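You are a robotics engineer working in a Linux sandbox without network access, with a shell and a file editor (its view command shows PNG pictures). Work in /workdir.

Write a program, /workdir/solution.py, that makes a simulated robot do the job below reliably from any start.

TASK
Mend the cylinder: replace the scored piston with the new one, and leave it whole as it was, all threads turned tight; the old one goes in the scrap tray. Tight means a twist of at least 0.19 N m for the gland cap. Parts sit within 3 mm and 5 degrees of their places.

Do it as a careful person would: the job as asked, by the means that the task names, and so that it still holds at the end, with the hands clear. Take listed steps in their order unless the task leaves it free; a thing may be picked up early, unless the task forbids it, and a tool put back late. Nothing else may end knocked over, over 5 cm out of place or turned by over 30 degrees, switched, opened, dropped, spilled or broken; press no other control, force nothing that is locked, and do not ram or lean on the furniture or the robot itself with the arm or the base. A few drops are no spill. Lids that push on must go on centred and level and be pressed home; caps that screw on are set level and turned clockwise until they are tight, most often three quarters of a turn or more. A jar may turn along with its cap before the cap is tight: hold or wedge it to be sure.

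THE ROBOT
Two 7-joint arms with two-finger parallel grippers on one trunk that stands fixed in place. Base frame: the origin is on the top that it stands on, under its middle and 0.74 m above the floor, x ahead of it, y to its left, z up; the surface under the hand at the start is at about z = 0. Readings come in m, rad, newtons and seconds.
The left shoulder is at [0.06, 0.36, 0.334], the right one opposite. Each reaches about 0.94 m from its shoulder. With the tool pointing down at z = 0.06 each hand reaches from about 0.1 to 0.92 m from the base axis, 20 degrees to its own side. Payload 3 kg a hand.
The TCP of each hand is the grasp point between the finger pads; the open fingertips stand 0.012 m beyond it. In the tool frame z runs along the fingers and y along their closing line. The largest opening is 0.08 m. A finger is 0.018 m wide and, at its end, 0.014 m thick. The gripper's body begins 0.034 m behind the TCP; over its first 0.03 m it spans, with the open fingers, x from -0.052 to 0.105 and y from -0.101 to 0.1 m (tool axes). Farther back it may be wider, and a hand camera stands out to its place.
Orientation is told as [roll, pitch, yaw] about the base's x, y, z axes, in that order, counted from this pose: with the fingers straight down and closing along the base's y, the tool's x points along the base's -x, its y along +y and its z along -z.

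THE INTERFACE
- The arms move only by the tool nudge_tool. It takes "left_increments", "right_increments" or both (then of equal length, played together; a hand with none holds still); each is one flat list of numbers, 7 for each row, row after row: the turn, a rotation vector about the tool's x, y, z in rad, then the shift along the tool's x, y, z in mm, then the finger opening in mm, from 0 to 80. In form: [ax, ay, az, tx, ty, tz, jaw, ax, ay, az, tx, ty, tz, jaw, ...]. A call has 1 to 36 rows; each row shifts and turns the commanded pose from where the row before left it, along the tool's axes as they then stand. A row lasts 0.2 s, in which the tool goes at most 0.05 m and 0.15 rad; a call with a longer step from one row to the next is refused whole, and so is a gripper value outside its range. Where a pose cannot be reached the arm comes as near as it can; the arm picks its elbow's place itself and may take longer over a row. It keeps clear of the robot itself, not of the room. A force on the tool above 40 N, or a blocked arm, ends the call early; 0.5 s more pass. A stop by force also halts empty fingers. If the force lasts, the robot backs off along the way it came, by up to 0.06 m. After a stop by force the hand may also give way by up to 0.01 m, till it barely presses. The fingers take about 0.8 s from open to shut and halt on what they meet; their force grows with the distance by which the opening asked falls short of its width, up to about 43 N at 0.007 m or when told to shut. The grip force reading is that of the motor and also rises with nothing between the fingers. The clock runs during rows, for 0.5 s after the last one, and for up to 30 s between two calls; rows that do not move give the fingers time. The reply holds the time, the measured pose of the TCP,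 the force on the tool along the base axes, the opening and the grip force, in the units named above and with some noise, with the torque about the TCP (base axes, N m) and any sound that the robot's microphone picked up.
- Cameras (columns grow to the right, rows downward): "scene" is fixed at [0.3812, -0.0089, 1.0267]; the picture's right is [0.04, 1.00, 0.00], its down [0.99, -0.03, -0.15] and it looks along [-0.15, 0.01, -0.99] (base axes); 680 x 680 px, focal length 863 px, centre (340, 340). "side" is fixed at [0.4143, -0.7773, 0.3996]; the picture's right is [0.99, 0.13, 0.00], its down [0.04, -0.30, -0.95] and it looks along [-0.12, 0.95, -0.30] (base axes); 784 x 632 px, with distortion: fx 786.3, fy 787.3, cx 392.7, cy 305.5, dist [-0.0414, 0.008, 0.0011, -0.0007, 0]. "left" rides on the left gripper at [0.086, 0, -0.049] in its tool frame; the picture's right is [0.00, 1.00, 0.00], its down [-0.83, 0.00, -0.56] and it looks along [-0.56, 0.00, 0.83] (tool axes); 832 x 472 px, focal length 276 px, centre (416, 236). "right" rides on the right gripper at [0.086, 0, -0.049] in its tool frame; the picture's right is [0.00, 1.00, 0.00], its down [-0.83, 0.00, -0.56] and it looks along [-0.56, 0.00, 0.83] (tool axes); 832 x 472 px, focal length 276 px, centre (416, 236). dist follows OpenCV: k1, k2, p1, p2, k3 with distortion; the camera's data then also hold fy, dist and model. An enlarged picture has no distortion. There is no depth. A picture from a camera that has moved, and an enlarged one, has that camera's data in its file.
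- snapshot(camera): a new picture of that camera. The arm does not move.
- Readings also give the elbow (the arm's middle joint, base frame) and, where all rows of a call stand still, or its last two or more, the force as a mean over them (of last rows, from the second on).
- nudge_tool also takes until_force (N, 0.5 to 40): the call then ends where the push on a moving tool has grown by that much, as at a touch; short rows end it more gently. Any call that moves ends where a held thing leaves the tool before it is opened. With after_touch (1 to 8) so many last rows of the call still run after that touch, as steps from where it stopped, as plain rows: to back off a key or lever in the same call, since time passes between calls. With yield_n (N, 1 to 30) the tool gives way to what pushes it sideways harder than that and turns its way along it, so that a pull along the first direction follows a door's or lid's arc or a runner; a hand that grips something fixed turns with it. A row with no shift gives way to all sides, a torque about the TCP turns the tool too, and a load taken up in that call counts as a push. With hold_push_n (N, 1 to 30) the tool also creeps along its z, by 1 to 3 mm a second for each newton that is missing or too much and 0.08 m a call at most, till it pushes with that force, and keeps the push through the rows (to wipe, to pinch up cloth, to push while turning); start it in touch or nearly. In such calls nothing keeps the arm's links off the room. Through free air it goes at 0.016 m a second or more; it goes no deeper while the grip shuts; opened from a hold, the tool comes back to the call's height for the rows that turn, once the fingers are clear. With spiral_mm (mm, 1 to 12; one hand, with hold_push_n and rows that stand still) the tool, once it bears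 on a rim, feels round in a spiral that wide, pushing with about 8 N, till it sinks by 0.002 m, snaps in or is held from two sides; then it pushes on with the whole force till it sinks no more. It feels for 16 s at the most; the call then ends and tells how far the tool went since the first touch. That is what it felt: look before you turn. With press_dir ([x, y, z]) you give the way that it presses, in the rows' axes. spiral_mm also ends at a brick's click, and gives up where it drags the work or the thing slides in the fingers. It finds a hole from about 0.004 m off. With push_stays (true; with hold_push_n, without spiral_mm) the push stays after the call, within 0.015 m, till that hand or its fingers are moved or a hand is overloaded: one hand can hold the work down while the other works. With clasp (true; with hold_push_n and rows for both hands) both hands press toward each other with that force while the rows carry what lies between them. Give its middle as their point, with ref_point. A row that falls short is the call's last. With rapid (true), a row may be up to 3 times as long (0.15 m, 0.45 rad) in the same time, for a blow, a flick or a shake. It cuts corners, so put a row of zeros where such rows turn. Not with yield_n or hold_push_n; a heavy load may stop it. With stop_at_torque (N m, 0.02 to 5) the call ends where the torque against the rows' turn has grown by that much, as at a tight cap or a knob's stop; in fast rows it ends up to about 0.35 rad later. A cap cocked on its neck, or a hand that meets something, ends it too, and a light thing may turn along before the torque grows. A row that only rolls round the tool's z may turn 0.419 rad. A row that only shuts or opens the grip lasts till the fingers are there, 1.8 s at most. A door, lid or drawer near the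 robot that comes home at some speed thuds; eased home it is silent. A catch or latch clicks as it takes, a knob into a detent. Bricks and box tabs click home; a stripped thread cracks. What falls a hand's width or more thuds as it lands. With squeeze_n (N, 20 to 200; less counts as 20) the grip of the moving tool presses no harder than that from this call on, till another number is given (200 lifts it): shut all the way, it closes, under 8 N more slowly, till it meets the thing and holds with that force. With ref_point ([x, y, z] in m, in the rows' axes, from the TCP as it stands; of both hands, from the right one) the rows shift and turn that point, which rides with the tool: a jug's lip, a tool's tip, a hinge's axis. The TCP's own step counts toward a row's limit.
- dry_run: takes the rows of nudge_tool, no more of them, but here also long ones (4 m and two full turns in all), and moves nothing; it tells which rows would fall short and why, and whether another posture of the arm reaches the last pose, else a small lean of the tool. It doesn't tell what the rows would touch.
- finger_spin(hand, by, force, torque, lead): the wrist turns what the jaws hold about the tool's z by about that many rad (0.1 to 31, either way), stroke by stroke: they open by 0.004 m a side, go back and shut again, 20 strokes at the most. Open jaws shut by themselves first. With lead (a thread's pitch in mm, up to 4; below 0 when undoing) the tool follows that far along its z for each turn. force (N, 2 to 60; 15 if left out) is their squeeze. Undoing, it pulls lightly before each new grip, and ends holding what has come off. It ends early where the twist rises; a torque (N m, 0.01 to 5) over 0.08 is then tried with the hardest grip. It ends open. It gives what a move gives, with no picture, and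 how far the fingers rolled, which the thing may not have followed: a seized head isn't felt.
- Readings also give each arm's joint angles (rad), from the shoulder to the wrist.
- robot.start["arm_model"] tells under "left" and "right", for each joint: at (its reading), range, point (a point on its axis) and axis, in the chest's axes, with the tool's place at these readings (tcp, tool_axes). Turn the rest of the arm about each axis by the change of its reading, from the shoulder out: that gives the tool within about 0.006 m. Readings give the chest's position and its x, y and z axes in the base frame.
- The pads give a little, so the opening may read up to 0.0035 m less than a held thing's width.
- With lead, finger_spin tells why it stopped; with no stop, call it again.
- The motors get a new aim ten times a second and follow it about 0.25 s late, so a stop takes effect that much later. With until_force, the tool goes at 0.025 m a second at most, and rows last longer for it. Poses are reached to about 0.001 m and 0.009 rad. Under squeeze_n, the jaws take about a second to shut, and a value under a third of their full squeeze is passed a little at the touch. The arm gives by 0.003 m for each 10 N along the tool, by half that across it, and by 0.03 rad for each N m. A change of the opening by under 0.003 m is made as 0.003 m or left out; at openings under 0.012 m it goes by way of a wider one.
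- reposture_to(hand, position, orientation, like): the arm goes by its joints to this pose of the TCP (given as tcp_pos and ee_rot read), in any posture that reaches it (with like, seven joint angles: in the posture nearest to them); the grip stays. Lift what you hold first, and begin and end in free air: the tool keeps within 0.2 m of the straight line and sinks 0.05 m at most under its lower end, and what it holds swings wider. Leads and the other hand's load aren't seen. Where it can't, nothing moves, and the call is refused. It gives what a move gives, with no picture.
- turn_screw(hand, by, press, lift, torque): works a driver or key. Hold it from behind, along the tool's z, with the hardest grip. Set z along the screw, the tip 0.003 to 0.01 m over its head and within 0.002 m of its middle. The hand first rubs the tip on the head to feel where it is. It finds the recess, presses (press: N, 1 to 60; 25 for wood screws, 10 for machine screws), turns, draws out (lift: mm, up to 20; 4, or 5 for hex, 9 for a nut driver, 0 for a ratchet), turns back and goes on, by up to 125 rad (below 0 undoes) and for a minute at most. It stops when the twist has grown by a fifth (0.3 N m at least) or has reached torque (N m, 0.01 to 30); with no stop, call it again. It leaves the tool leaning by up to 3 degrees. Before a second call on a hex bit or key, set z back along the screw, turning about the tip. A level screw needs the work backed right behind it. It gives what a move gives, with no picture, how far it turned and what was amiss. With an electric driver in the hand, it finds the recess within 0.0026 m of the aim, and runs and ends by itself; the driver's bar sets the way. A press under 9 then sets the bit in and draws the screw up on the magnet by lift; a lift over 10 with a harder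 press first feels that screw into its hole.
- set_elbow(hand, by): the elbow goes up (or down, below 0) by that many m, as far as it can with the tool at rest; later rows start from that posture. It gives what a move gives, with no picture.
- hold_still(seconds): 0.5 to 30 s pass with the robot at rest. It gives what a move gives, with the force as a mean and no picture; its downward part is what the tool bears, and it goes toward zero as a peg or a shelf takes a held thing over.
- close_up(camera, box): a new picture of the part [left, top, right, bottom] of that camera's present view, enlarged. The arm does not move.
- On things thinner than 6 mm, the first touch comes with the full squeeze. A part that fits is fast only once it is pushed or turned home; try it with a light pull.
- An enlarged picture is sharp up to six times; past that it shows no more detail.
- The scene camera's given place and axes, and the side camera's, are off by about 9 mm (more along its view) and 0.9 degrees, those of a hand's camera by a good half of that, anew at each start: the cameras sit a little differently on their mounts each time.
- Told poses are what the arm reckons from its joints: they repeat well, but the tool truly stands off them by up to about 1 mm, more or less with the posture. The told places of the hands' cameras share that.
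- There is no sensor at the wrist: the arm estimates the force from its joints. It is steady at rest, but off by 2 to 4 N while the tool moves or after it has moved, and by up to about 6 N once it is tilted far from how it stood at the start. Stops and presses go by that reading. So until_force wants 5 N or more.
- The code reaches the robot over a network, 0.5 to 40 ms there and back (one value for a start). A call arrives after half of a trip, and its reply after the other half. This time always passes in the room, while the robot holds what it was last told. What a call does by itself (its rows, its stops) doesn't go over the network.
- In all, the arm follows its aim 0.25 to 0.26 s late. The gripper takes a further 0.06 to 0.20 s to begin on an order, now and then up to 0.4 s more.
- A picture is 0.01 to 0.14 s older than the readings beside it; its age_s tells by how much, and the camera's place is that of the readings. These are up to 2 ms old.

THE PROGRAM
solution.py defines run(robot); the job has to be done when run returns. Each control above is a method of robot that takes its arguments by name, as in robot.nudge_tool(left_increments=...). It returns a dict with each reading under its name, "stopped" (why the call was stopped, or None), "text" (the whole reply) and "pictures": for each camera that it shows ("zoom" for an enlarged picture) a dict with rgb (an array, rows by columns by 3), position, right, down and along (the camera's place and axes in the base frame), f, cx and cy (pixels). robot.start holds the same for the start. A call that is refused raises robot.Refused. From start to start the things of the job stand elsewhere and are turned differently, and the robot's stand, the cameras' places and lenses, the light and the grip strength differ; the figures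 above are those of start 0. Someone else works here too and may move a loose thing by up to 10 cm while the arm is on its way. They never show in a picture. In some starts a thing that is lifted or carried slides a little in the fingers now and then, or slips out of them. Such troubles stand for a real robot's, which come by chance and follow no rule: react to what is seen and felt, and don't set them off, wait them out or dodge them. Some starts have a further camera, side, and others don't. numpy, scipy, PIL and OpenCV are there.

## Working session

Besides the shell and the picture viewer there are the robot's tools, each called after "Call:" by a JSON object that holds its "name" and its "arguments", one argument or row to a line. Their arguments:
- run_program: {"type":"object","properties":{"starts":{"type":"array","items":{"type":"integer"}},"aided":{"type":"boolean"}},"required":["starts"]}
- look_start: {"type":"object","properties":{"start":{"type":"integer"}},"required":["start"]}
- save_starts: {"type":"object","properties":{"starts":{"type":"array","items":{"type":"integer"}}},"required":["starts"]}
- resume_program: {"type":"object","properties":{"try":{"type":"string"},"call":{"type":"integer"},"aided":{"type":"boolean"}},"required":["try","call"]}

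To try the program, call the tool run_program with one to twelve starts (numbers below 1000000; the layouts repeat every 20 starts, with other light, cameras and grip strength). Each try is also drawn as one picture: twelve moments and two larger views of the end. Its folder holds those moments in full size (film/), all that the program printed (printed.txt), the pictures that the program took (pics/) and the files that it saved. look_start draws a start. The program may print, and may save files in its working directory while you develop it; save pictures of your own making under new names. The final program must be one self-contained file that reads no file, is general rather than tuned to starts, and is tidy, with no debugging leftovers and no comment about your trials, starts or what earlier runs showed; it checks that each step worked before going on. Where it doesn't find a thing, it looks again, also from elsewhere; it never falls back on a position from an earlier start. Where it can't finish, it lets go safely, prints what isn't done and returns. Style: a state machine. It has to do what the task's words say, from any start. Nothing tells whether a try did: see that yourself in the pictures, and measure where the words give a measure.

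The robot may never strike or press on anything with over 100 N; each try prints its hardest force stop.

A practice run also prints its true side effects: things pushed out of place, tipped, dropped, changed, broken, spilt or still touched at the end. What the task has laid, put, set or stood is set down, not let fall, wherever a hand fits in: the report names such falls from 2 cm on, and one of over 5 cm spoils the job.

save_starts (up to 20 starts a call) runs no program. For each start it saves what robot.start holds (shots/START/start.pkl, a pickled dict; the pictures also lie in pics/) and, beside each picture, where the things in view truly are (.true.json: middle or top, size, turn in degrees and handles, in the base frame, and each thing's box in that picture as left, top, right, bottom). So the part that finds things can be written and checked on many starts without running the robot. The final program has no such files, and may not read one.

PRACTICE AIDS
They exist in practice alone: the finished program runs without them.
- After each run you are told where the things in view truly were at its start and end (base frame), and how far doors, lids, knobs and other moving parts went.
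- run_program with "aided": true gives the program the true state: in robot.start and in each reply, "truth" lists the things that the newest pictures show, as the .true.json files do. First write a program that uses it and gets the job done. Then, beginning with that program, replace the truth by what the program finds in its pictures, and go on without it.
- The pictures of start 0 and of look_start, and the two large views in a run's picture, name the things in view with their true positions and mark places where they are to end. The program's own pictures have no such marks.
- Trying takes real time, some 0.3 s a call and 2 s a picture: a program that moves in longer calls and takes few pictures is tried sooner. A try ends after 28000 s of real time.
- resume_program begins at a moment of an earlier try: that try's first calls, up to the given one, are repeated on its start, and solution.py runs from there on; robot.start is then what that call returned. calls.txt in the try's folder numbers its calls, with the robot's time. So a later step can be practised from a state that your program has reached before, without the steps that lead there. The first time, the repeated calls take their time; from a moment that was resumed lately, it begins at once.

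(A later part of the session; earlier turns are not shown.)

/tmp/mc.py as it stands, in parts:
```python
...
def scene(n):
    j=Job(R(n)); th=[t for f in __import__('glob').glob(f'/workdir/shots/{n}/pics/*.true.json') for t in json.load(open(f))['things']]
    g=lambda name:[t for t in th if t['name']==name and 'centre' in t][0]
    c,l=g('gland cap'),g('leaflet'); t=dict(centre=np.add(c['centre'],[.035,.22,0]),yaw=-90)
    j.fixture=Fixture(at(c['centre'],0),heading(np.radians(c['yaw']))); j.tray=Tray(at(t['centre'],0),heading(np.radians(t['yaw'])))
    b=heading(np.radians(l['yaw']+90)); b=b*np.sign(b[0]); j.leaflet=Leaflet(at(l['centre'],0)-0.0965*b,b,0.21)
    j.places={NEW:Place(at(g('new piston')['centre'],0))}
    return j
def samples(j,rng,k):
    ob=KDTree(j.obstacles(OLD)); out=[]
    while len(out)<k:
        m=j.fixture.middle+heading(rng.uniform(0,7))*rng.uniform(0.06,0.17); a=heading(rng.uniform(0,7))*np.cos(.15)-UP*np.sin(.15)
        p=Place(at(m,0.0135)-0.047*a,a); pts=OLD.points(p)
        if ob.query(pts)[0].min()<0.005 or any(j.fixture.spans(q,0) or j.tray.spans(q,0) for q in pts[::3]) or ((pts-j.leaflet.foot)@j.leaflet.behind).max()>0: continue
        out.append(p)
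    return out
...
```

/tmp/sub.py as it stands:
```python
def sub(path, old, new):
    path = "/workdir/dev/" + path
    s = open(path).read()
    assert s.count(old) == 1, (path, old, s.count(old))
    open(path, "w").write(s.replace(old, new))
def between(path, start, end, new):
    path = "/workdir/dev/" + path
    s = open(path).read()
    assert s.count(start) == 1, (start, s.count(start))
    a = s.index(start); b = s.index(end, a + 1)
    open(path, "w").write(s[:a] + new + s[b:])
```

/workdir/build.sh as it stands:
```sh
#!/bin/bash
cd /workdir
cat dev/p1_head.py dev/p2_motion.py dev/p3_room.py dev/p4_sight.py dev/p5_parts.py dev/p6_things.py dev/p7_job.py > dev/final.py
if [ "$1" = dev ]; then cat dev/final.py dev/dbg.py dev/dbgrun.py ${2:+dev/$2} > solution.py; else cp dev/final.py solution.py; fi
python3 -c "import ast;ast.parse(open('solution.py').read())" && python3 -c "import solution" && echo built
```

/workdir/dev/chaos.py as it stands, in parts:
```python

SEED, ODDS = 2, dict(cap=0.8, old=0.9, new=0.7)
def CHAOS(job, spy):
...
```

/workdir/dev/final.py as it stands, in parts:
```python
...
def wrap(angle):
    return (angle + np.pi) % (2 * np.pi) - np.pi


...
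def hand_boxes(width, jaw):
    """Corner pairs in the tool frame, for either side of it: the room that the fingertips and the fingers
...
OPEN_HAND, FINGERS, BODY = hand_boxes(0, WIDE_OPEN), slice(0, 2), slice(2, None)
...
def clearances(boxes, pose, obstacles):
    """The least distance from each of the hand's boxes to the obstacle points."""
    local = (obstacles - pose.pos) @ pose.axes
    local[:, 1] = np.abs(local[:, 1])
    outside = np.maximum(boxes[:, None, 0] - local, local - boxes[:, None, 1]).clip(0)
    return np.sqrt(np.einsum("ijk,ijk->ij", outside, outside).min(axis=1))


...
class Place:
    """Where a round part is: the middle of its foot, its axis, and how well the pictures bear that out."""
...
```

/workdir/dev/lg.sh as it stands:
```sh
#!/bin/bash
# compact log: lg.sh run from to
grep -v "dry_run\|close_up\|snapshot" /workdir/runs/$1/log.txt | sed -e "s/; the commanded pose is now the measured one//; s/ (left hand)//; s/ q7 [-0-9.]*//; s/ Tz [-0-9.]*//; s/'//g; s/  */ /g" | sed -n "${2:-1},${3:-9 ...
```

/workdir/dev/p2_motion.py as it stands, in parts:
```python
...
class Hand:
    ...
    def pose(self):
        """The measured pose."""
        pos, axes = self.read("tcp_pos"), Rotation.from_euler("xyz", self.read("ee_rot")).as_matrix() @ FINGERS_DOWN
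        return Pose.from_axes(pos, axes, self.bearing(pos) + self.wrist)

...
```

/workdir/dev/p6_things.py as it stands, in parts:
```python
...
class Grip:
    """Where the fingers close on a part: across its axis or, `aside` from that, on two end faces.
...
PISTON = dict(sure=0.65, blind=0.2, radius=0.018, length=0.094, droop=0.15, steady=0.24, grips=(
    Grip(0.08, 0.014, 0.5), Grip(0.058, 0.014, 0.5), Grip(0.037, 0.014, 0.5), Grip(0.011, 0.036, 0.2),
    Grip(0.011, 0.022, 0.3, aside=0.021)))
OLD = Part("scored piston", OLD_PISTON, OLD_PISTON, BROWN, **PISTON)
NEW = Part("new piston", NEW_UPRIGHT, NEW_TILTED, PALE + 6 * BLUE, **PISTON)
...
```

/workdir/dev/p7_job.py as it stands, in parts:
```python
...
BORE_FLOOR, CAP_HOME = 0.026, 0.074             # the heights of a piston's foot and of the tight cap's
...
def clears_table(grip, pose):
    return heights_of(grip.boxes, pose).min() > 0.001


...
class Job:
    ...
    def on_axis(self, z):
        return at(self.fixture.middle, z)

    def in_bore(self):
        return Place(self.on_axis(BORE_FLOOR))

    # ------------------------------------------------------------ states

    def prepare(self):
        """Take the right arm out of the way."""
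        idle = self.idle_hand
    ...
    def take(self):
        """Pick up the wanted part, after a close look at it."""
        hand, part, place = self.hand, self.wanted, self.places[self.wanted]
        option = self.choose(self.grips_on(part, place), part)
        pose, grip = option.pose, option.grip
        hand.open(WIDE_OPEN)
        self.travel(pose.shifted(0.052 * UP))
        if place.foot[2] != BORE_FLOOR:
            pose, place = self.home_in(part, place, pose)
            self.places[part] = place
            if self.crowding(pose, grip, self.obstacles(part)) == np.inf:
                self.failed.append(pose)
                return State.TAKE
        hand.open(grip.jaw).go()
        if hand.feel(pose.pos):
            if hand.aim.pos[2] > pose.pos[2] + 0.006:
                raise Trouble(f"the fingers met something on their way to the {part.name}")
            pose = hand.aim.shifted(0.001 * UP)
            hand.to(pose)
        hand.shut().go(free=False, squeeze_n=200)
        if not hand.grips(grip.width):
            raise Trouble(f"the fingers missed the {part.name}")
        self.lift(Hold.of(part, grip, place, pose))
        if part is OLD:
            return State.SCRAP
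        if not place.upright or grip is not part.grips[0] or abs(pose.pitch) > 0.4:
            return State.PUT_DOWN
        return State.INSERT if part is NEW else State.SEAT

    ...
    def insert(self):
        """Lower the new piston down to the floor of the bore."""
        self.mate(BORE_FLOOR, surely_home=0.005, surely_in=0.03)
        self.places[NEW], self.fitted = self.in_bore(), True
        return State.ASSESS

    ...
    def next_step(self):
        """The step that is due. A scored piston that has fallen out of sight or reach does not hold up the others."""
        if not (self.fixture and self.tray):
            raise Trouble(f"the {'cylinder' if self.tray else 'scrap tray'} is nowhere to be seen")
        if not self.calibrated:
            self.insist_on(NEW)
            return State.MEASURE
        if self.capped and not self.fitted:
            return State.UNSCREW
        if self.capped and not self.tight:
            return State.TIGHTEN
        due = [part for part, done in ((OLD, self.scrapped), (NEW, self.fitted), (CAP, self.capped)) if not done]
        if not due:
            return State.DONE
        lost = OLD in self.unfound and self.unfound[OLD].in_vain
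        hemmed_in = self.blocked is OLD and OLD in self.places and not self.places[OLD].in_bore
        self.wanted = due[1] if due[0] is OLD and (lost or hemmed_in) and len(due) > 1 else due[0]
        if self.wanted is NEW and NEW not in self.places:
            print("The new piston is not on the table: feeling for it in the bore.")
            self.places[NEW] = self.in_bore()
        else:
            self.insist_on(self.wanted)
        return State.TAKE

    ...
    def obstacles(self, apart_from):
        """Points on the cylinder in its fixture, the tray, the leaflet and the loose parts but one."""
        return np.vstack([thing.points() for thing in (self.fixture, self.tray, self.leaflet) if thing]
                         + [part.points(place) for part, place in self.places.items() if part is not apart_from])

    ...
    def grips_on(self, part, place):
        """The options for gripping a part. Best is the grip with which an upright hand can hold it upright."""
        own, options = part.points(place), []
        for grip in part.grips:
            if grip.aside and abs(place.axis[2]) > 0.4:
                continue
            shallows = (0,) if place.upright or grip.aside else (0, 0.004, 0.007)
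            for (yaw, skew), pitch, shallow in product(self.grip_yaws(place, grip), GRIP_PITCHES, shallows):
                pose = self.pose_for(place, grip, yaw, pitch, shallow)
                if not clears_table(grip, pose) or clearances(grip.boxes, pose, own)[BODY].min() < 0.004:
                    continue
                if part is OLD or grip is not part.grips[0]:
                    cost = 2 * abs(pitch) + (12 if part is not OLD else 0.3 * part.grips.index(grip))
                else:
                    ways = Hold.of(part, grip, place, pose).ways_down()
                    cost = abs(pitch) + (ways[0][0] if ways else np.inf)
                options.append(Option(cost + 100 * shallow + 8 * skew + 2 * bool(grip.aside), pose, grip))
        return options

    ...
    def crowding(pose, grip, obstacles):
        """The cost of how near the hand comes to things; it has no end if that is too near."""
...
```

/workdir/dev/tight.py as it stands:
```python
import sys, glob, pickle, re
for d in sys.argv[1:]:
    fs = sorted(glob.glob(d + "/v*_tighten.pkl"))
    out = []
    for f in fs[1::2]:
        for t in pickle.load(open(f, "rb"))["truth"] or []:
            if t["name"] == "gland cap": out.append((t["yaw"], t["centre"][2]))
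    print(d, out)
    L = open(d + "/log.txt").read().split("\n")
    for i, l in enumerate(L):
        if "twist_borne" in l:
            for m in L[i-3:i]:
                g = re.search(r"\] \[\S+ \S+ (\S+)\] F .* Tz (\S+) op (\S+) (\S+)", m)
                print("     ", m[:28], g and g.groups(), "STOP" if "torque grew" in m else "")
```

```bash
cd /workdir; cat > /tmp/e3.py <<'E'
import sys; sys.path.insert(0,'/tmp')
from sub import *
sub("p7_job.py", '''        return Place(self.on_axis(BORE_FLOOR))
''', '''        return Place(self.on_axis(BORE_FLOOR))

    def inside(self, part):
        """Whether a piston is taken to be in the bore."""
        return part in self.places and self.places[part].foot[2] == BORE_FLOOR
''')
sub("p7_job.py", "        if place.foot[2] != BORE_FLOOR:\n", "        if not self.inside(part):\n")
sub("p7_job.py", "self.blocked is OLD and OLD in self.places and not self.places[OLD].in_bore", "self.blocked is OLD and not self.inside(OLD)")
E
python3 /tmp/e3.py; sed -i 's/^SEED, ODDS = 2,/SEED, ODDS = 3,/' dev/chaos.py; ./build.sh dev chaos.py; python3 /tmp/b.py
```

```text
built
-- new piston [ 0.3225 -0.158   0.0199] [ 0.97  0.17 -0.15]
    choose  cost 13.68 pos [ 0.4004 -0.1444  0.0159] yaw -0.08 pitch 0.18 grip (0.08, 0.014) then None 
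  ways [(np.float64(10.351403745005124), np.float64(0.1757), False), (np.float64(10.671403745005124), np.float64(0.0957), False), (np.float64(10.991403745005124), np.float64(0.0157), False), (np.float64(11.054211235015371), np.float64(0.0), False)] 0.6
== put_down wanted None cpu 1.0
    choose  cost 12.12 pos [ 0.363 -0.223  0.017] yaw -0.79 pitch 0.18 grip (0.08, 0.014) then -0.79 
   XXX Stop()
   3.0
-- new piston [ 0.272 -0.144  0.017] [0.62 0.74 0.27]
    choose  cost 13.63 pos [ 0.2788 -0.1359  0.02  ] yaw -2.27 pitch 0.70 grip (0.011, 0.036) then None 
  ways [(np.float64(10.554582807849428), np.float64(0.2773), False), (np.float64(10.874582807849428), np.float64(0.1973), False), (np.float64(11.194582807849429), np.float64(0.1173), False), (np.float64(11.514582807849427), np.float64(0.0373), False)] 0.4
== put_down wanted None cpu 3.9
    choose  cost 12.45 pos [ 0.3756 -0.2     0.0197] yaw 0.00 pitch 0.28 grip (0.011, 0.036) then -3.14 
   XXX Stop()
   2.4
-- new piston [ 0.3    -0.3     0.0199] [ 0.97  0.17 -0.15]
    choose  cost 3.97 pos [ 0.3779 -0.2864  0.0172] yaw 0.17 pitch 0.45 grip (0.08, 0.014) then None 
  ways [(np.float64(3.5007400747907167), np.float64(-1.0304), True), (np.float64(10.900852578799077), np.float64(0.4504), False), (np.float64(11.220852578799077), np.float64(0.3704), False), (np.float64(11.540852578799077), np.float64(0.2904), False), (np.float64(11.860852578799076), np.float64(0.2104), False)] 0.5
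== put_down wanted None cpu 6.3
    choose  cost 5.16 pos [ 0.3386 -0.2     0.0828] yaw 0.00 pitch -1.03 grip (0.08, 0.014) then None 
   XXX Stop()
   3.2
-- new piston [ 0.276 -0.196  0.   ] [0. 0. 1.]
    choose  cost 0.00 pos [ 0.276 -0.196  0.08 ] yaw 0.00 pitch 0.00 grip (0.08, 0.014) then None 
  ways [(np.float64(0.0), np.float64(0.0), True)] 0.2
== put_down wanted None cpu 9.3
    choose  cost 1.66 pos [ 0.34 -0.2   0.08] yaw 0.00 pitch 0.00 grip (0.08, 0.014) then None 
   XXX Stop()
   0.7
== insert wanted None cpu 9.8
    choose  cost 0.06 pos [ 0.335 -0.05   0.106] yaw 0.00 pitch 0.00 grip (0.08, 0.014) then None 
   XXX Stop()
   0.7
-- scored piston [ 0.335 -0.05   0.026] [0. 0. 1.]
    choose  cost 0.06 pos [ 0.335 -0.05   0.106] yaw 0.00 pitch 0.00 grip (0.08, 0.014) then None 
  ways [(np.float64(0.0), np.float64(0.0), True)] 0.1
== scrap wanted None cpu 9.9
    choose  cost 0.00 pos [0.37  0.17  0.084] yaw 0.00 pitch 0.00 grip (0.08, 0.014) then None 
   XXX Stop()
   0.2
-- scored piston [0.3    0.07   0.0199] [ 0.97  0.17 -0.15]
    choose  cost 3.44 pos [0.3107 0.0719 0.0393] yaw -1.40 pitch 0.00 grip (0.011, 0.022) then None 
  ways [(10.0, 0.0, False)] 0.4
== scrap wanted None cpu 10.3
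    choose  cost 10.00 pos [0.37  0.134 0.043] yaw 0.00 pitch 0.00 grip (0.011, 0.022) then None 
   XXX Stop()
   0.4
-- gland cap [ 0.3 -0.2  0. ] [0. 0. 1.]
    choose  cost 0.14 pos [ 0.3   -0.2    0.015] yaw -1.18 pitch 0.00 grip (0.015, 0.054) then None 
  ways [(np.float64(0.0), np.float64(0.0), True)] 0.2
== put_down wanted None cpu 10.6
    choose  cost 1.55 pos [ 0.18  -0.04   0.015] yaw 0.00 pitch 0.00 grip (0.015, 0.054) then None 
   XXX Stop()
   0.7
== seat wanted None cpu 11.1
    choose  cost 1.23 pos [ 0.335  -0.05    0.0935] yaw 0.00 pitch 0.00 grip (0.015, 0.054) then None 
   XXX Stop()
   0.7
-- gland cap [ 0.3   -0.2    0.026] [-0. -0. -1.]
    choose  cost 13.37 pos [ 0.3    -0.2     0.0172] yaw 0.39 pitch -0.45 grip (0.015, 0.054) then None 
  ways [(np.float64(12.881592653589795), np.float64(0.9608), False), (np.float64(13.201592653589794), np.float64(0.8808), False)] 0.3
== put_down wanted None cpu 11.5
    choose  cost 15.66 pos [ 0.3848 -0.322   0.029 ] yaw -0.39 pitch 0.96 grip (0.015, 0.054) then -3.53 
   XXX Stop()
   1.3
-- gland cap [ 0.3   -0.2    0.027] [0.54 0.84 0.  ]
    choose  cost 6.93 pos [ 0.3081 -0.1874  0.027 ] yaw -2.14 pitch 0.00 grip (0.015, 0.054) then None 
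  ways [(np.float64(5.541592653589793), np.float64(0.9708), True), (np.float64(10.0), np.float64(0.0), False)] 0.1
== put_down wanted None cpu 12.5
    choose  cost 7.29 pos [ 0.1802 -0.0395  0.0275] yaw -1.96 pitch 0.97 grip (0.015, 0.054) then None 
   XXX Stop()
   1.1
```

```bash
cd /workdir; (sed 's/^SEED, ODDS = .*/SEED, ODDS = 3, dict(cap=0.0, old=1.0, new=1.0)/' dev/chaos.py; echo 'SKEWS = (1, -1)') > dev/chaos_skew.py; ./build.sh dev chaos_skew.py; head -5 dev/chaos_skew.py
```

```text
built


SEED, ODDS = 3, dict(cap=0.0, old=1.0, new=1.0)
def CHAOS(job, spy):
    rng = np.random.default_rng([SEED] + [int(abs(x) * 1e4) for x in spy.start["left_tcp_pos"] + spy.start["right_tcp_pos"]])
```

Call:
{"name": "run_program", "arguments": {
  "starts": [0,1,3,7,10,15,19,5],
  "aided": true
}}

```text
start 0: the program ran to its end; ended at 323 s after 231 calls; force stops 0; side effects: none; picture: runs/019_start0/film.png
truly, at the start (base frame, m): new piston middle [0.381, -0.172, 0.047], turned 179.0 degrees; gland cap middle [0.285, 0.0, 0.087], turned -90.0 degrees; scored piston middle [0.285, 0.0, 0.073], turned -90.0 degrees; scrap tray top [0.32, 0.22, 0.004], turned -90.0 degrees; leaflet middle [0.601, -0.064, 0.133], turned -71.0 degrees; scrap tray middle [0.32, 0.22, 0.018], turned -90.0 degrees
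truly, at the end (base frame, m): new piston middle [0.285, 0.0, 0.073], turned 179.0 degrees; gland cap middle [0.285, 0.0, 0.087], turned -20.0 degrees; scored piston middle [0.34, 0.223, 0.018], turned -21.0 degrees; scrap tray top [0.32, 0.22, 0.004], turned -90.0 degrees; leaflet middle [0.601, -0.064, 0.133], turned -71.0 degrees; scrap tray middle [0.32, 0.22, 0.018], turned -90.0 degrees
SCRAP: the held thing left the tool (injected)
TAKE: the hand has no way to get there with the scored piston
TAKE: the held thing left the tool (injected)
TAKE: the hand has no way to get there with the scored piston
Done: the new piston is in, the cap is tight and the scored piston is in the scrap tray.
prep asse meas unsc put_ asse take scra DROP reco asse take reco asse take DROP reco asse take reco asse take inse asse take scra asse take seat tigh tw0.26 tw1.11 asse calls 231 t 322.4

start 1: the program ran to its end; ended at 332 s after 258 calls; force stops 0; side effects: none; picture: runs/019_start1/film.png
truly, at the start (base frame, m): new piston middle [0.256, -0.097, 0.047], turned 63.0 degrees; gland cap middle [0.335, 0.0, 0.087], turned -90.0 degrees; scored piston middle [0.335, 0.0, 0.073], turned -90.0 degrees; scrap tray top [0.37, 0.22, 0.004], turned -90.0 degrees; leaflet middle [0.623, -0.053, 0.133], turned -101.0 degrees; scrap tray middle [0.37, 0.22, 0.018], turned -90.0 degrees
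truly, at the end (base frame, m): new piston middle [0.335, 0.0, 0.073], turned 85.0 degrees; gland cap middle [0.335, 0.0, 0.087], turned -9.0 degrees; scored piston middle [0.369, 0.221, 0.018], turned -89.0 degrees; scrap tray top [0.37, 0.22, 0.004], turned -90.0 degrees; leaflet middle [0.623, -0.053, 0.133], turned -101.0 degrees; scrap tray middle [0.37, 0.22, 0.018], turned -90.0 degrees
TAKE: the held thing left the tool (injected)
TAKE: the fingers met something on their way to the scored piston
INSERT: the held thing left the tool (injected)
Done: the new piston is in, the cap is tight and the scored piston is in the scrap tray.
prep asse meas unsc put_ asse take DROP reco asse take reco asse take scra asse take inse DROP reco asse take inse asse take seat tigh tw0.79 asse calls 258 t 331.2

start 3: the program ran to its end; ended at 433 s after 309 calls; force stops 0; side effects: none; picture: runs/019_start3/film.png
truly, at the start (base frame, m): new piston middle [0.276, -0.196, 0.047], turned 123.0 degrees; gland cap middle [0.335, -0.05, 0.087], turned -90.0 degrees; scored piston middle [0.335, -0.05, 0.073], turned -90.0 degrees; scrap tray top [0.37, 0.17, 0.004], turned -90.0 degrees; leaflet middle [0.594, -0.018, 0.133], turned -75.0 degrees; scrap tray middle [0.37, 0.17, 0.018], turned -90.0 degrees
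truly, at the end (base frame, m): new piston middle [0.335, -0.05, 0.073], turned -142.0 degrees; gland cap middle [0.335, -0.05, 0.087], turned -13.0 degrees; scored piston middle [0.375, 0.175, 0.018], turned -52.0 degrees; scrap tray top [0.37, 0.173, 0.004], turned -90.0 degrees; leaflet middle [0.594, -0.018, 0.133], turned -75.0 degrees; scrap tray middle [0.37, 0.173, 0.018], turned -90.0 degrees
SCRAP: the held thing left the tool (injected)
TAKE: the fingers missed the scored piston
TAKE: the fingers met something on their way to the scored piston
TAKE: the fingers met something on their way to the scored piston
TAKE: the held thing left the tool (injected)
Done: the new piston is in, the cap is tight and the scored piston is in the scrap tray.
prep asse meas unsc put_ asse take scra DROP reco asse take reco asse take reco asse take reco asse take scra asse take DROP reco asse take put_ asse take inse asse take seat tigh tw0.45 asse calls 309 t 432.9

start 7: the program ran to its end; ended at 296 s after 192 calls; force stops 0; side effects: none; picture: runs/019_start7/film.png
truly, at the start (base frame, m): new piston middle [0.313, -0.177, 0.047], turned 158.0 degrees; gland cap middle [0.335, -0.05, 0.087], turned -90.0 degrees; scored piston middle [0.335, -0.05, 0.073], turned -90.0 degrees; scrap tray top [0.37, 0.17, 0.004], turned -90.0 degrees; leaflet middle [0.644, 0.017, 0.133], turned -92.0 degrees; scrap tray middle [0.37, 0.17, 0.018], turned -90.0 degrees
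truly, at the end (base frame, m): new piston middle [0.335, -0.05, 0.073], turned 159.0 degrees; gland cap middle [0.335, -0.05, 0.087], turned -73.0 degrees; scored piston middle [0.371, 0.169, 0.018], turned 69.0 degrees; scrap tray top [0.37, 0.17, 0.004], turned -90.0 degrees; scrap tray middle [0.37, 0.17, 0.018], turned -90.0 degrees; leaflet middle [0.644, 0.017, 0.133], turned -92.0 degrees
SCRAP: the held thing left the tool (injected)
TAKE: stopped in row 5 (left hand): the held thing left the tool; the commanded pose is now the measured one
TAKE: the held thing left the tool (injected)
Done: the new piston is in, the cap is tight and the scored piston is in the scrap tray.
prep asse meas unsc put_ asse take scra DROP reco asse take take scra asse take reco asse take DROP reco asse take inse asse take seat tigh tw0.50 asse calls 192 t 295.7

start 10: the program ran to its end; ended at 409 s after 265 calls; force stops 0; side effects: none; picture: runs/019_start10/film.png
truly, at the start (base frame, m): new piston middle [0.415, -0.124, 0.047], turned 164.0 degrees; gland cap middle [0.335, -0.05, 0.087], turned -90.0 degrees; scored piston middle [0.335, -0.05, 0.073], turned -90.0 degrees; scrap tray top [0.37, 0.17, 0.004], turned -90.0 degrees; leaflet middle [0.594, 0.007, 0.133], turned -83.0 degrees; scrap tray middle [0.37, 0.17, 0.018], turned -90.0 degrees
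truly, at the end (base frame, m): new piston middle [0.335, -0.05, 0.073], turned -52.0 degrees; gland cap middle [0.335, -0.05, 0.087], turned 5.0 degrees; scored piston middle [0.367, 0.172, 0.051], turned -90.0 degrees; scrap tray top [0.37, 0.17, 0.004], turned -90.0 degrees; leaflet middle [0.594, 0.007, 0.133], turned -83.0 degrees; scrap tray middle [0.37, 0.17, 0.018], turned -90.0 degrees
UNSCREW: stopped in row 3 (left hand): the held thing left the tool; the commanded pose is now the measured one
TAKE: the held thing left the tool (injected)
INSERT: the held thing left the tool (injected)
Done: the new piston is in, the cap is tight and the scored piston is in the scrap tray.
prep asse meas unsc reco asse unsc put_ asse take DROP reco asse take scra asse take inse DROP reco asse take put_ asse take put_ asse take inse asse take seat tigh tw0.69 asse calls 265 t 408.1

start 15: the program ran to its end; ended at 282 s after 176 calls; force stops 0; side effects: none; picture: runs/019_start15/film.png
truly, at the start (base frame, m): new piston middle [0.406, -0.198, 0.047], turned 57.0 degrees; gland cap middle [0.335, -0.05, 0.087], turned -90.0 degrees; scored piston middle [0.335, -0.05, 0.073], turned -90.0 degrees; scrap tray top [0.37, 0.17, 0.004], turned -90.0 degrees; leaflet middle [0.639, 0.047, 0.133], turned -103.0 degrees; scrap tray middle [0.37, 0.17, 0.018], turned -90.0 degrees
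truly, at the end (base frame, m): new piston middle [0.335, -0.05, 0.073], turned 56.0 degrees; gland cap middle [0.335, -0.05, 0.087], turned -11.0 degrees; scored piston middle [0.371, 0.168, 0.051], turned -91.0 degrees; scrap tray top [0.37, 0.17, 0.004], turned -90.0 degrees; scrap tray middle [0.37, 0.17, 0.018], turned -90.0 degrees; leaflet middle [0.639, 0.047, 0.133], turned -103.0 degrees
TAKE: the held thing left the tool (injected)
TAKE: the held thing left the tool (injected)
Done: the new piston is in, the cap is tight and the scored piston is in the scrap tray.
prep asse meas unsc put_ asse take DROP reco asse take scra asse take DROP reco asse take inse asse take seat tigh tw0.35 tw0.29 tw0.71 asse calls 176 t 281.3

start 19: the program ran to its end; ended at 324 s after 268 calls; force stops 0; side effects: none; picture: runs/019_start19/film.png
truly, at the start (base frame, m): new piston middle [0.313, -0.15, 0.047], turned -23.0 degrees; gland cap middle [0.335, 0.0, 0.087], turned -90.0 degrees; scored piston middle [0.335, 0.0, 0.073], turned -90.0 degrees; scrap tray top [0.37, 0.22, 0.004], turned -90.0 degrees; scrap tray middle [0.37, 0.22, 0.018], turned -90.0 degrees; leaflet middle [0.605, 0.057, 0.133], turned -82.0 degrees
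truly, at the end (base frame, m): new piston middle [0.335, 0.0, 0.073], turned 29.0 degrees; gland cap middle [0.335, 0.0, 0.087], turned -24.0 degrees; scored piston middle [0.371, 0.224, 0.018], turned -43.0 degrees; scrap tray top [0.371, 0.221, 0.004], turned -90.0 degrees; leaflet middle [0.605, 0.057, 0.133], turned -82.0 degrees; scrap tray middle [0.371, 0.221, 0.018], turned -90.0 degrees
SCRAP: the held thing left the tool (injected)
TAKE: the held thing left the tool (injected)
PUT_DOWN: the arm fell short
Done: the new piston is in, the cap is tight and the scored piston is in the scrap tray.
prep asse meas unsc put_ asse take scra DROP reco asse take scra asse take DROP reco asse take put_ reco asse put_ asse take inse asse take seat tigh tw0.64 asse calls 268 t 323.3

start 5: the program ran to its end; ended at 281 s after 176 calls; force stops 0; side effects: none; picture: runs/019_start5/film.png
truly, at the start (base frame, m): new piston middle [0.34, -0.274, 0.047], turned -86.0 degrees; gland cap middle [0.235, -0.1, 0.087], turned -90.0 degrees; scored piston middle [0.235, -0.1, 0.073], turned -90.0 degrees; scrap tray top [0.27, 0.12, 0.004], turned -90.0 degrees; leaflet middle [0.54, -0.179, 0.133], turned -99.0 degrees; scrap tray middle [0.27, 0.12, 0.018], turned -90.0 degrees
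truly, at the end (base frame, m): new piston middle [0.235, -0.1, 0.073], turned -86.0 degrees; gland cap middle [0.235, -0.1, 0.087], turned -35.0 degrees; scored piston middle [0.265, 0.134, 0.018], turned 85.0 degrees; scrap tray top [0.27, 0.12, 0.004], turned -90.0 degrees; scrap tray middle [0.27, 0.12, 0.018], turned -90.0 degrees; leaflet middle [0.54, -0.179, 0.133], turned -99.0 degrees
TAKE: the held thing left the tool (injected)
TAKE: the held thing left the tool (injected)
TAKE: the gland cap is not where it was
Done: the new piston is in, the cap is tight and the scored piston is in the scrap tray.
prep asse meas unsc put_ asse take DROP reco asse take scra asse take DROP reco asse take inse asse take reco asse take seat tigh tw0.49 asse calls 176 t 280.0
```

```bash
cd /workdir; python3 dev/tight.py runs/019_*; dev/lg.sh 019_start3 | grep -v "fit_fallen\|cap_on\|gland\|new piston\|fit_level scored piston.*score 0.[0-4]" | sed -n 55,135p | cut -c1-200
```

```text
runs/019_start0 [(-18.0, 0.092), (-20.0, 0.087)]
      217 l  {'stop_at_torque': 0. ('-2.576', '-0.12', '0.054', '21.4') STOP
      218 l   t 308.0 [0.2854, 0.0 ('-2.838', '0.41', '0.0539', '20.5') 
      219 l   t 309.5 [0.2854, 0.0 ('-2.847', '0.15', '0.0649', '0.1') 
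      222 l  {'stop_at_torque': 0. ('0.763', '-0.3', '0.0538', '24.1') STOP
      223 l   t 317.1 [0.2855, 0.0 ('0.525', '1.08', '0.0542', '28.7') 
      224 l   t 318.7 [0.285, 0.00 ('0.491', '-0.03', '0.0652', '0.0') 
runs/019_start1 [(-7.0, 0.092), (-9.0, 0.087)]
      249 l  {'stop_at_torque': 0. ('-2.583', '-0.23', '0.054', '23.9') STOP
      250 l   t 322.7 [0.3352, -0. ('-2.826', '0.91', '0.0544', '24.0') 
      251 l   t 324.3 [0.3349, -0. ('-2.852', '0.12', '0.0651', '0.1') 
runs/019_start10 [(8.0, 0.092), (5.0, 0.087)]
      256 l  {'stop_at_torque': 0. ('-2.52', '-0.18', '0.0539', '25.2') STOP
      257 l   t 399.8 [0.3354, -0. ('-2.768', '0.81', '0.0542', '26.1') 
      258 l   t 401.3 [0.3354, -0. ('-2.794', '0.12', '0.065', '0.0') 
runs/019_start15 [(-10.0, 0.092), (-11.0, 0.087)]
      157 l  {'stop_at_torque': 0. ('-2.403', '-0.06', '0.0536', '22.7') STOP
      158 l   t 259.1 [0.3342, -0. ('-2.662', '0.37', '0.0536', '22.4') 
      159 l   t 260.6 [0.3342, -0. ('-2.67', '0.02', '0.0654', '0.1') 
      162 l  {'stop_at_torque': 0. ('0.729', '-0.33', '0.054', '24.0') STOP
      163 l   t 268.5 [0.3378, -0. ('0.469', '0.26', '0.054', '23.2') 
      164 l   t 270.5 [0.3378, -0. ('0.471', '-0.03', '0.065', '0.1') 
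      167 l  {'stop_at_torque': 0. ('0.763', '-0.18', '0.054', '32.9') STOP
      168 l   t 276.1 [0.3359, -0. ('0.517', '0.66', '0.0543', '34.1') 
      169 l   t 277.6 [0.3356, -0. ('0.49', '-0.05', '0.0654', '0.1') 
runs/019_start19 [(-22.0, 0.092), (-24.0, 0.087)]
      259 l  {'stop_at_torque': 0. ('-2.101', '-0.35', '0.0536', '23.3') STOP
      260 l   t 315.6 [0.3354, 0.0 ('-2.349', '0.78', '0.0544', '26.6') 
      261 l   t 317.1 [0.335, -0.0 ('-2.372', '0.14', '0.0655', '0.1') 
runs/019_start3 [(-11.0, 0.092), (-13.0, 0.087)]
      300 l  {'stop_at_torque': 0. ('-2.555', '-0.05', '0.0535', '19.6') STOP
      301 l   t 424.6 [0.3356, -0. ('-2.81', '0.51', '0.0535', '19.9') 
      302 l   t 426.1 [0.3356, -0. ('-2.827', '0.06', '0.0647', '0.1') 
runs/019_start5 [(-34.0, 0.092), (-35.0, 0.087)]
      167 l  {'stop_at_torque': 0. ('3.097', '-0.38', '0.0536', '21.5') STOP
      168 l   t 270.5 [0.2344, -0. ('2.845', '0.24', '0.0544', '24.0') 
      169 l   t 272.1 [0.2343, -0. ('2.828', '-0.25', '0.0653', '0.1') 
runs/019_start7 [(-72.0, 0.092), (-73.0, 0.087)]
      183 l  {'stop_at_torque': 0. ('-2.553', '-0.08', '0.0543', '22.2') STOP
      184 l   t 287.3 [0.3346, -0. ('-2.803', '0.71', '0.0543', '22.6') 
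      185 l   t 288.9 [0.3346, -0. ('-2.824', '0.21', '0.0654', '0.2') 
 fit_jointly scored piston foot [ 0.3429 -0.0492 0.1074] axis [-0.44 0.01 -0.9 ] tilt 154 score 0.47 centre [ 0.322 -0.0487 0.0653]
 fit_jointly scored piston foot [ 0.4044 0.0863 -0.2032] axis [0. 0. 1.] tilt 0 score 0.00 centre [ 0.4044 0.0863 -0.1562]
 fit_jointly scored piston foot [ 0.3435 -0.0478 0.1053] axis [-0.44 -0.01 -0.9 ] tilt 154 score 0.48 centre [ 0.3228 -0.0485 0.0631]
73 l t 108.5 [0.3915, 0.2272, 0.3409] [0.004, 0.454, -0.004] F [0.3, -1.6, 2.6] op 0.0801 0.2 
 fit_jointly scored piston foot [0.3486 0.0443 0.024 ] axis [0.43 0.9 0.09] tilt 85 score 0.57 centre [0.3687 0.0865 0.0284]
 fit_jointly scored piston foot [ 0.3844 -0.0391 -0.1394] axis [0. 0. 1.] tilt 0 score 0.00 centre [ 0.3844 -0.0391 -0.0924]
 fit_jointly scored piston foot [0.3526 0.0467 0.0156] axis [0.27 0.83 0.48] tilt 61 score 0.62 centre [0.3654 0.0859 0.0381]
 fit_jointly scored piston foot [ 0.3606 0.0089 -0.0758] axis [0. 0. 1.] tilt 0 score 0.00 centre [ 0.3606 0.0089 -0.0288]
 fit_jointly scored piston foot [ 0.359 0.0132 -0.0665] axis [0. 0. 1.] tilt 0 score 0.00 centre [ 0.359 0.0132 -0.0195]
 fit_jointly scored piston foot [0.3395 0.0253 0.1484] axis [0. 0. 1.] tilt 0 score 0.00 centre [0.3395 0.0253 0.1954]
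 fit_jointly scored piston foot [ 0.3597 -0.0514 0.0532] axis [0. 0. 1.] tilt 0 score 0.00 centre [ 0.3597 -0.0514 0.1002]
 fit_jointly scored piston foot [ 0.3502 -0.0006 0.1237] axis [0. 0. 1.] tilt 0 score 0.00 centre [ 0.3502 -0.0006 0.1707]
 fit_jointly scored piston foot [ 0.3539 -0.044 0.0671] axis [0. 0. 1.] tilt 0 score 0.00 centre [ 0.3539 -0.044 0.1141]
 fit_jointly scored piston foot [ 0.3527 -0.0401 0.0721] axis [0. 0. 1.] tilt 0 score 0.00 centre [ 0.3527 -0.0401 0.1191]
82 l t 118.1 [0.4296, -0.0032, 0.3597] [0.0, 0.651, -0.003] F [-1.3, -1.5, 1.2] op 0.0801 0.1 
 fit_jointly scored piston foot [0.3521 0.0443 0.0278] axis [ 0.28 0.93 -0.22] tilt 103 score 0.60 centre [0.3655 0.0881 0.0173]
 fit_jointly scored piston foot [ 0.3461 -0.0013 0.1244] axis [0. 0. 1.] tilt 0 score 0.00 centre [ 0.3461 -0.0013 0.1714]
 fit_jointly scored piston foot [0.3528 0.0463 0.0158] axis [0.26 0.84 0.47] tilt 62 score 0.64 centre [0.3651 0.086 0.0377]
 fit_jointly scored piston foot [ 0.3592 0.0602 -0.1539] axis [0. 0. 1.] tilt 0 score 0.00 centre [ 0.3592 0.0602 -0.1069]
 fit_jointly scored piston foot [ 0.358 0.0628 -0.1464] axis [0. 0. 1.] tilt 0 score 0.00 centre [ 0.358 0.0628 -0.0994]
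 fit_jointly scored piston foot [0.3525 0.0445 0.0531] axis [ 0.25 0.83 -0.5 ] tilt 120 score 0.54 centre [0.3642 0.0834 0.0295]
 fit_jointly scored piston foot [0.3649 0.0352 0.1725] axis [0. 0. 1.] tilt 0 score 0.00 centre [0.3649 0.0352 0.2195]
 fit_jointly scored piston foot [ 0.3471 -0.0055 0.1518] axis [0. 0. 1.] tilt 0 score 0.00 centre [ 0.3471 -0.0055 0.1988]
 fit_jointly scored piston foot [ 0.3812 -0.0558 0.0749] axis [-0.66 0.01 -0.75] tilt 138 score 0.42 centre [ 0.35 -0.0556 0.0398]
 fit_jointly scored piston foot [ 0.354 -0.0305 0.1594] axis [0. 0. 1.] tilt 0 score 0.00 centre [ 0.354 -0.0305 0.2064]
 fit_jointly scored piston foot [ 0.3574 -0.0454 0.0513] axis [0. 0. 1.] tilt 0 score 0.00 centre [ 0.3574 -0.0454 0.0983]
 fit_jointly scored piston foot [ 0.3563 -0.0437 0.0615] axis [0. 0. 1.] tilt 0 score 0.00 centre [ 0.3563 -0.0437 0.1085]
 fit_jointly scored piston foot [ 0.3612 -0.0964 -0.3138] axis [0. 0. 1.] tilt 0 score 0.00 centre [ 0.3612 -0.0964 -0.2668]
 fit_jointly scored piston foot [ 0.3846 -0.0553 0.0554] axis [-0.98 0.09 -0.15] tilt 99 score 0.42 centre [ 0.3384 -0.051 0.0482]
== take wanted scored piston cpu 36.6
 choose cost 4.10 pos [0.3735 0.113 0.0525] yaw 0.76 pitch 0.00 grip (0.08, 0.014) then None 
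90 l t 132.2 [0.374, 0.1139, 0.1042] [0.002, 0.003, 0.756] F [-1.7, -0.1, 0.5] op 0.0801 0.1 
 fit_level scored piston foot [0.3537 0.0466 0.0158] axis [0.28 0.84 0.46] tilt 63 score 0.68 centre [0.3668 0.0862 0.0374]
93 l t 133.4 [0.3762, 0.1143, 0.1045] [0.0, 0.004, 0.745] F [-0.2, -2.8, 0.3] op 0.0801 0.0 
 fit_level scored piston foot [0.3533 0.0463 0.0158] axis [0.29 0.84 0.46] tilt 63 score 0.69 centre [0.3668 0.0859 0.0374]
96 l t 134.6 [0.3762, 0.1142, 0.1045] [0.0, 0.004, 0.745] F [-0.2, -2.9, 0.3] op 0.0801 0.0 
97 l t 135.7 [0.3769, 0.1138, 0.1045] [0.0, 0.004, 0.745] F [0.0, -2.2, 1.0] op 0.0305 0.0 
98 l {until_force: 7.0} t 140.8 [0.3762, 0.1139, 0.053] [0.002, 0.004, 0.745] F [0.2, -1.3, 1.5] op 0.0305 0.1 
99 l {squeeze_n: 200} t 141.9 [0.3761, 0.114, 0.053] [0.002, 0.004, 0.745] F [-0.8, -1.1, 1.5] op 0.0 22.9 
 !!! scored piston world [0.366 0.085 0.039] -> [0.349 0.088 0.043] rel [ 0.027 -0.014 0.014] -> [ 0.038 -0.001 0.01 ] tilt 49 yaw 174.0
 XXX Trouble(the fingers missed the scored piston)
== recover wanted scored piston cpu 37.2
100 l t 142.7 [0.3762, 0.1139, 0.053] [0.002, 0.004, 0.745] F [-0.8, -1.0, 1.7] op 0.0 22.6 
101 l t 144.4 [0.3758, 0.1136, 0.1469] [0.002, 0.004, 0.745] F [-0.7, -1.0, 1.4] op 0.0 22.2 
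 !!! scored piston world [0.349 0.088 0.043] -> [0.407 0.048 0.014] rel [ 0.038 -0.001 0.01 ] -> [ 0.021 -0.07 0.133] tilt 99 yaw -74.0
== assess wanted scored piston cpu 37.3
102 l t 147.7 [0.2979, -0.031, 0.3594] [0.004, 0.173, -0.004] F [-0.7, -1.7, -1.3] op 0.0801 0.0 
111 l t 152.5 [0.3618, -0.2404, 0.3394] [0.0, 0.447, -0.003] F [-0.5, 0.2, 0.7] op 0.0801 0.1 
 fit_jointly scored piston foot [0.3629 0.0333 0.021 ] axis [ 0.93 0.34 -0.15] tilt 99 score 0.85 centre [0.4064 0.0495 0.0139]
 fit_jointly scored piston foot [ 0.362 0.0256 -0.013 ] axis [0. 0. 1.] tilt 0 score 0.00 centre [0.362 0.0256 0.034 ]
== take wanted scored piston cpu 46.2
 choose cost 6.16 pos [0.3972 0.046 0.0159] yaw -2.29 pitch 0.18 grip (0.037, 0.014) then None 
120 l t 164.4 [0.3983, 0.0463, 0.0683] [0.0, 0.18, -2.294] F [-2.1, -2.1, -0.6] op 0.0801 0.0 
 fit_level scored piston foot [0.3636 0.0317 0.021 ] axis [ 0.92 0.36 -0.15] tilt 99 score 0.78 centre [0.4069 0.0484 0.0139]
123 l t 165.6 [0.3984, 0.0449, 0.0682] [0.0, 0.18, -2.276] F [-1.6, -2.6, -1.8] op 0.0801 0.0 
124 l t 166.9 [0.3984, 0.0449, 0.0682] [0.0, 0.18, -2.276] F [-1.7, -2.6, -1.8] op 0.0297 0.0 
125 l {until_force: 7.0} t 169.9 [0.3986, 0.0454, 0.0376] [-0.002, 0.18, -2.276] F [-1.5, -1.1, 0.1] op 0.0297 0.1 stopped in row 12: TOUCH 
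 !!! scored piston world [0.407 0.048 0.014] -> [0.404 0.051 0.014] rel [-0.002 0.005 0.055] -> [0.003 0.001 0.025] tilt 99 yaw -69.0
 XXX Trouble(the fingers met something on their way to the scored piston)
== recover wanted scored piston cpu 46.7
126 l t 170.7 [0.3987, 0.0452, 0.0379] [0.0, 0.18, -2.276] F [-1.4, -1.0, 0.3] op 0.0297 0.0 
127 l t 172.6 [0.3979, 0.0454, 0.1484] [0.0, 0.18, -2.274] F [-0.7, -1.5, -0.8] op 0.0297 0.0 
== assess wanted scored piston cpu 46.7
128 l t 177.9 [0.2991, -0.031, 0.3594] [0.004, 0.175, 0.004] F [-1.3, -1.3, 1.7] op 0.0795 0.2 
138 l t 183.2 [0.3833, -0.1688, 0.3392] [0.002, 0.452, 0.002] F [-1.9, 0.3, 0.4] op 0.0795 0.2 
 fit_jointly scored piston foot [0.3607 0.0323 0.0205] axis [ 0.9 0.4 -0.14] tilt 98 score 0.85 centre [0.4032 0.0512 0.0138]
 fit_jointly scored piston foot [ 0.3174 -0.0288 0.1205] axis [0. 0. 1.] tilt 0 score 0.00 centre [ 0.3174 -0.0288 0.1675]
== take wanted scored piston cpu 55.3
 choose cost 6.77 pos [0.3942 0.0472 0.0222] yaw -2.22 pitch 0.00 grip (0.037, 0.014) then None 
147 l t 193.9 [0.3948, 0.0465, 0.0734] [0.004, -0.002, -2.224] F [0.6, 0.5, 0.7] op 0.0795 0.1 
 fit_level scored piston foot [0.3614 0.032 0.0205] axis [ 0.9 0.4 -0.14] tilt 98 score 0.85 centre [0.4039 0.0508 0.0138]
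150 l t 195.1 [0.3948, 0.0465, 0.0736] [0.004, -0.002, -2.224] F [0.7, 0.4, 0.7] op 0.0795 0.1 
151 l t 196.2 [0.3951, 0.047, 0.0735] [0.004, -0.002, -2.224] F [0.9, -0.5, -0.6] op 0.0297 0.1 
152 l {until_force: 7.0} t 199.2 [0.3955, 0.0469, 0.0449] [0.004, -0.002, -2.224] F [-0.3, -0.2, 2.3] op 0.0297 0.0 stopped in row 12: TOUCH 
 XXX Trouble(the fingers met something on their way to the scored piston)
== recover wanted scored piston cpu 55.8
153 l t 199.9 [0.3954, 0.0468, 0.0449] [0.004, -0.002, -2.224] F [-0.3, -0.1, 1.9] op 0.0297 0.5 
154 l t 201.6 [0.3956, 0.0469, 0.1473] [0.004, -0.002, -2.224] F [0.7, -2.5, -1.2] op 0.0297 0.1 
== assess wanted scored piston cpu 55.8
155 l t 207.2 [0.2996, -0.0315, 0.3602] [0.005, 0.179, 0.004] F [-0.2, -1.0, 0.6] op 0.0795 0.0 
166 l t 213.0 [0.3201, -0.2079, 0.3385] [0.002, 0.449, -0.003] F [1.3, -1.7, 1.0] op 0.0795 0.1 
```

```bash
cd /workdir; cat > /tmp/e4.py <<'E'
import sys; sys.path.insert(0,'/tmp')
from sub import *
sub("p7_job.py", '''                if not clears_table(grip, pose) or clearances(grip.boxes, pose, own)[BODY].min() < 0.004:
                    continue
''', '''                room = clearances(hand_boxes(grip.jaw, grip.jaw), pose, own)
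                if not clears_table(grip, pose) or room[FINGERS].min() < 0.001 or room[BODY].min() < 0.004:
                    continue
''')
sub("p6_things.py", "Grip(0.08, 0.014, 0.5), Grip(0.058, 0.014, 0.5), Grip(0.037, 0.014, 0.5)", "Grip(0.08, 0.014, 0.35), Grip(0.058, 0.014, 0.5), Grip(0.037, 0.014, 0.25)")
E
python3 /tmp/e4.py; ./build.sh; cat > /tmp/mc3.py <<'E'
import sys; sys.path.insert(0,'/tmp')
from mc import *
from collections import Counter
tot=0; bad=Counter(); used=Counter()
for n in range(20):
    j=scene(n); rng=np.random.default_rng(n); S=samples(j,rng,25); new=j.places[NEW]
    for p in S:
        tot+=1
        for name,pl in (("new on table",new),("new in bore",j.in_bore())):
            j.places={NEW:pl}; ob=j.obstacles(OLD)
            os=j.grips_on(OLD,p); cs=[o.cost+j.crowding(o.pose,o.grip,ob) for o in os]
            if min(cs)<np.inf:
                o=os[int(np.argmin(cs))]; used[o.grip.height,o.grip.width,round(abs(wrap(2*(o.pose.yaw-p.heading-np.pi/2*bool(o.grip.aside))))/2,2)]+=1; break
            bad[name]+=1
print(tot,bad); print(sorted(used.items()))
E
time python3 /tmp/mc3.py
```

```text
built
500 Counter({'new on table': 16, 'new in bore': 2})
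[((0.011, 0.022, np.float64(0.0)), 76), ((0.011, 0.022, np.float64(0.15)), 8), ((0.011, 0.022, np.float64(0.3)), 5), ((0.011, 0.036, np.float64(0.0)), 101), ((0.011, 0.036, np.float64(0.1)), 12), ((0.011, 0.036, np.float64(0.2)), 6), ((0.037, 0.014, np.float64(0.0)), 41), ((0.037, 0.014, np.float64(0.12)), 4), ((0.058, 0.014, np.float64(0.0)), 46), ((0.058, 0.014, np.float64(0.25)), 8), ((0.058, 0.014, np.float64(0.5)), 5), ((0.08, 0.014, np.float64(0.0)), 166), ((0.08, 0.014, np.float64(0.17)), 5), ((0.08, 0.014, np.float64(0.18)), 7), ((0.08, 0.014, np.float64(0.35)), 8)]
real	2m35.700s
user	2m34.206s
sys	0m1.325s
```

```bash
cd /workdir; ./build.sh dev chaos.py
```

```text
built
```

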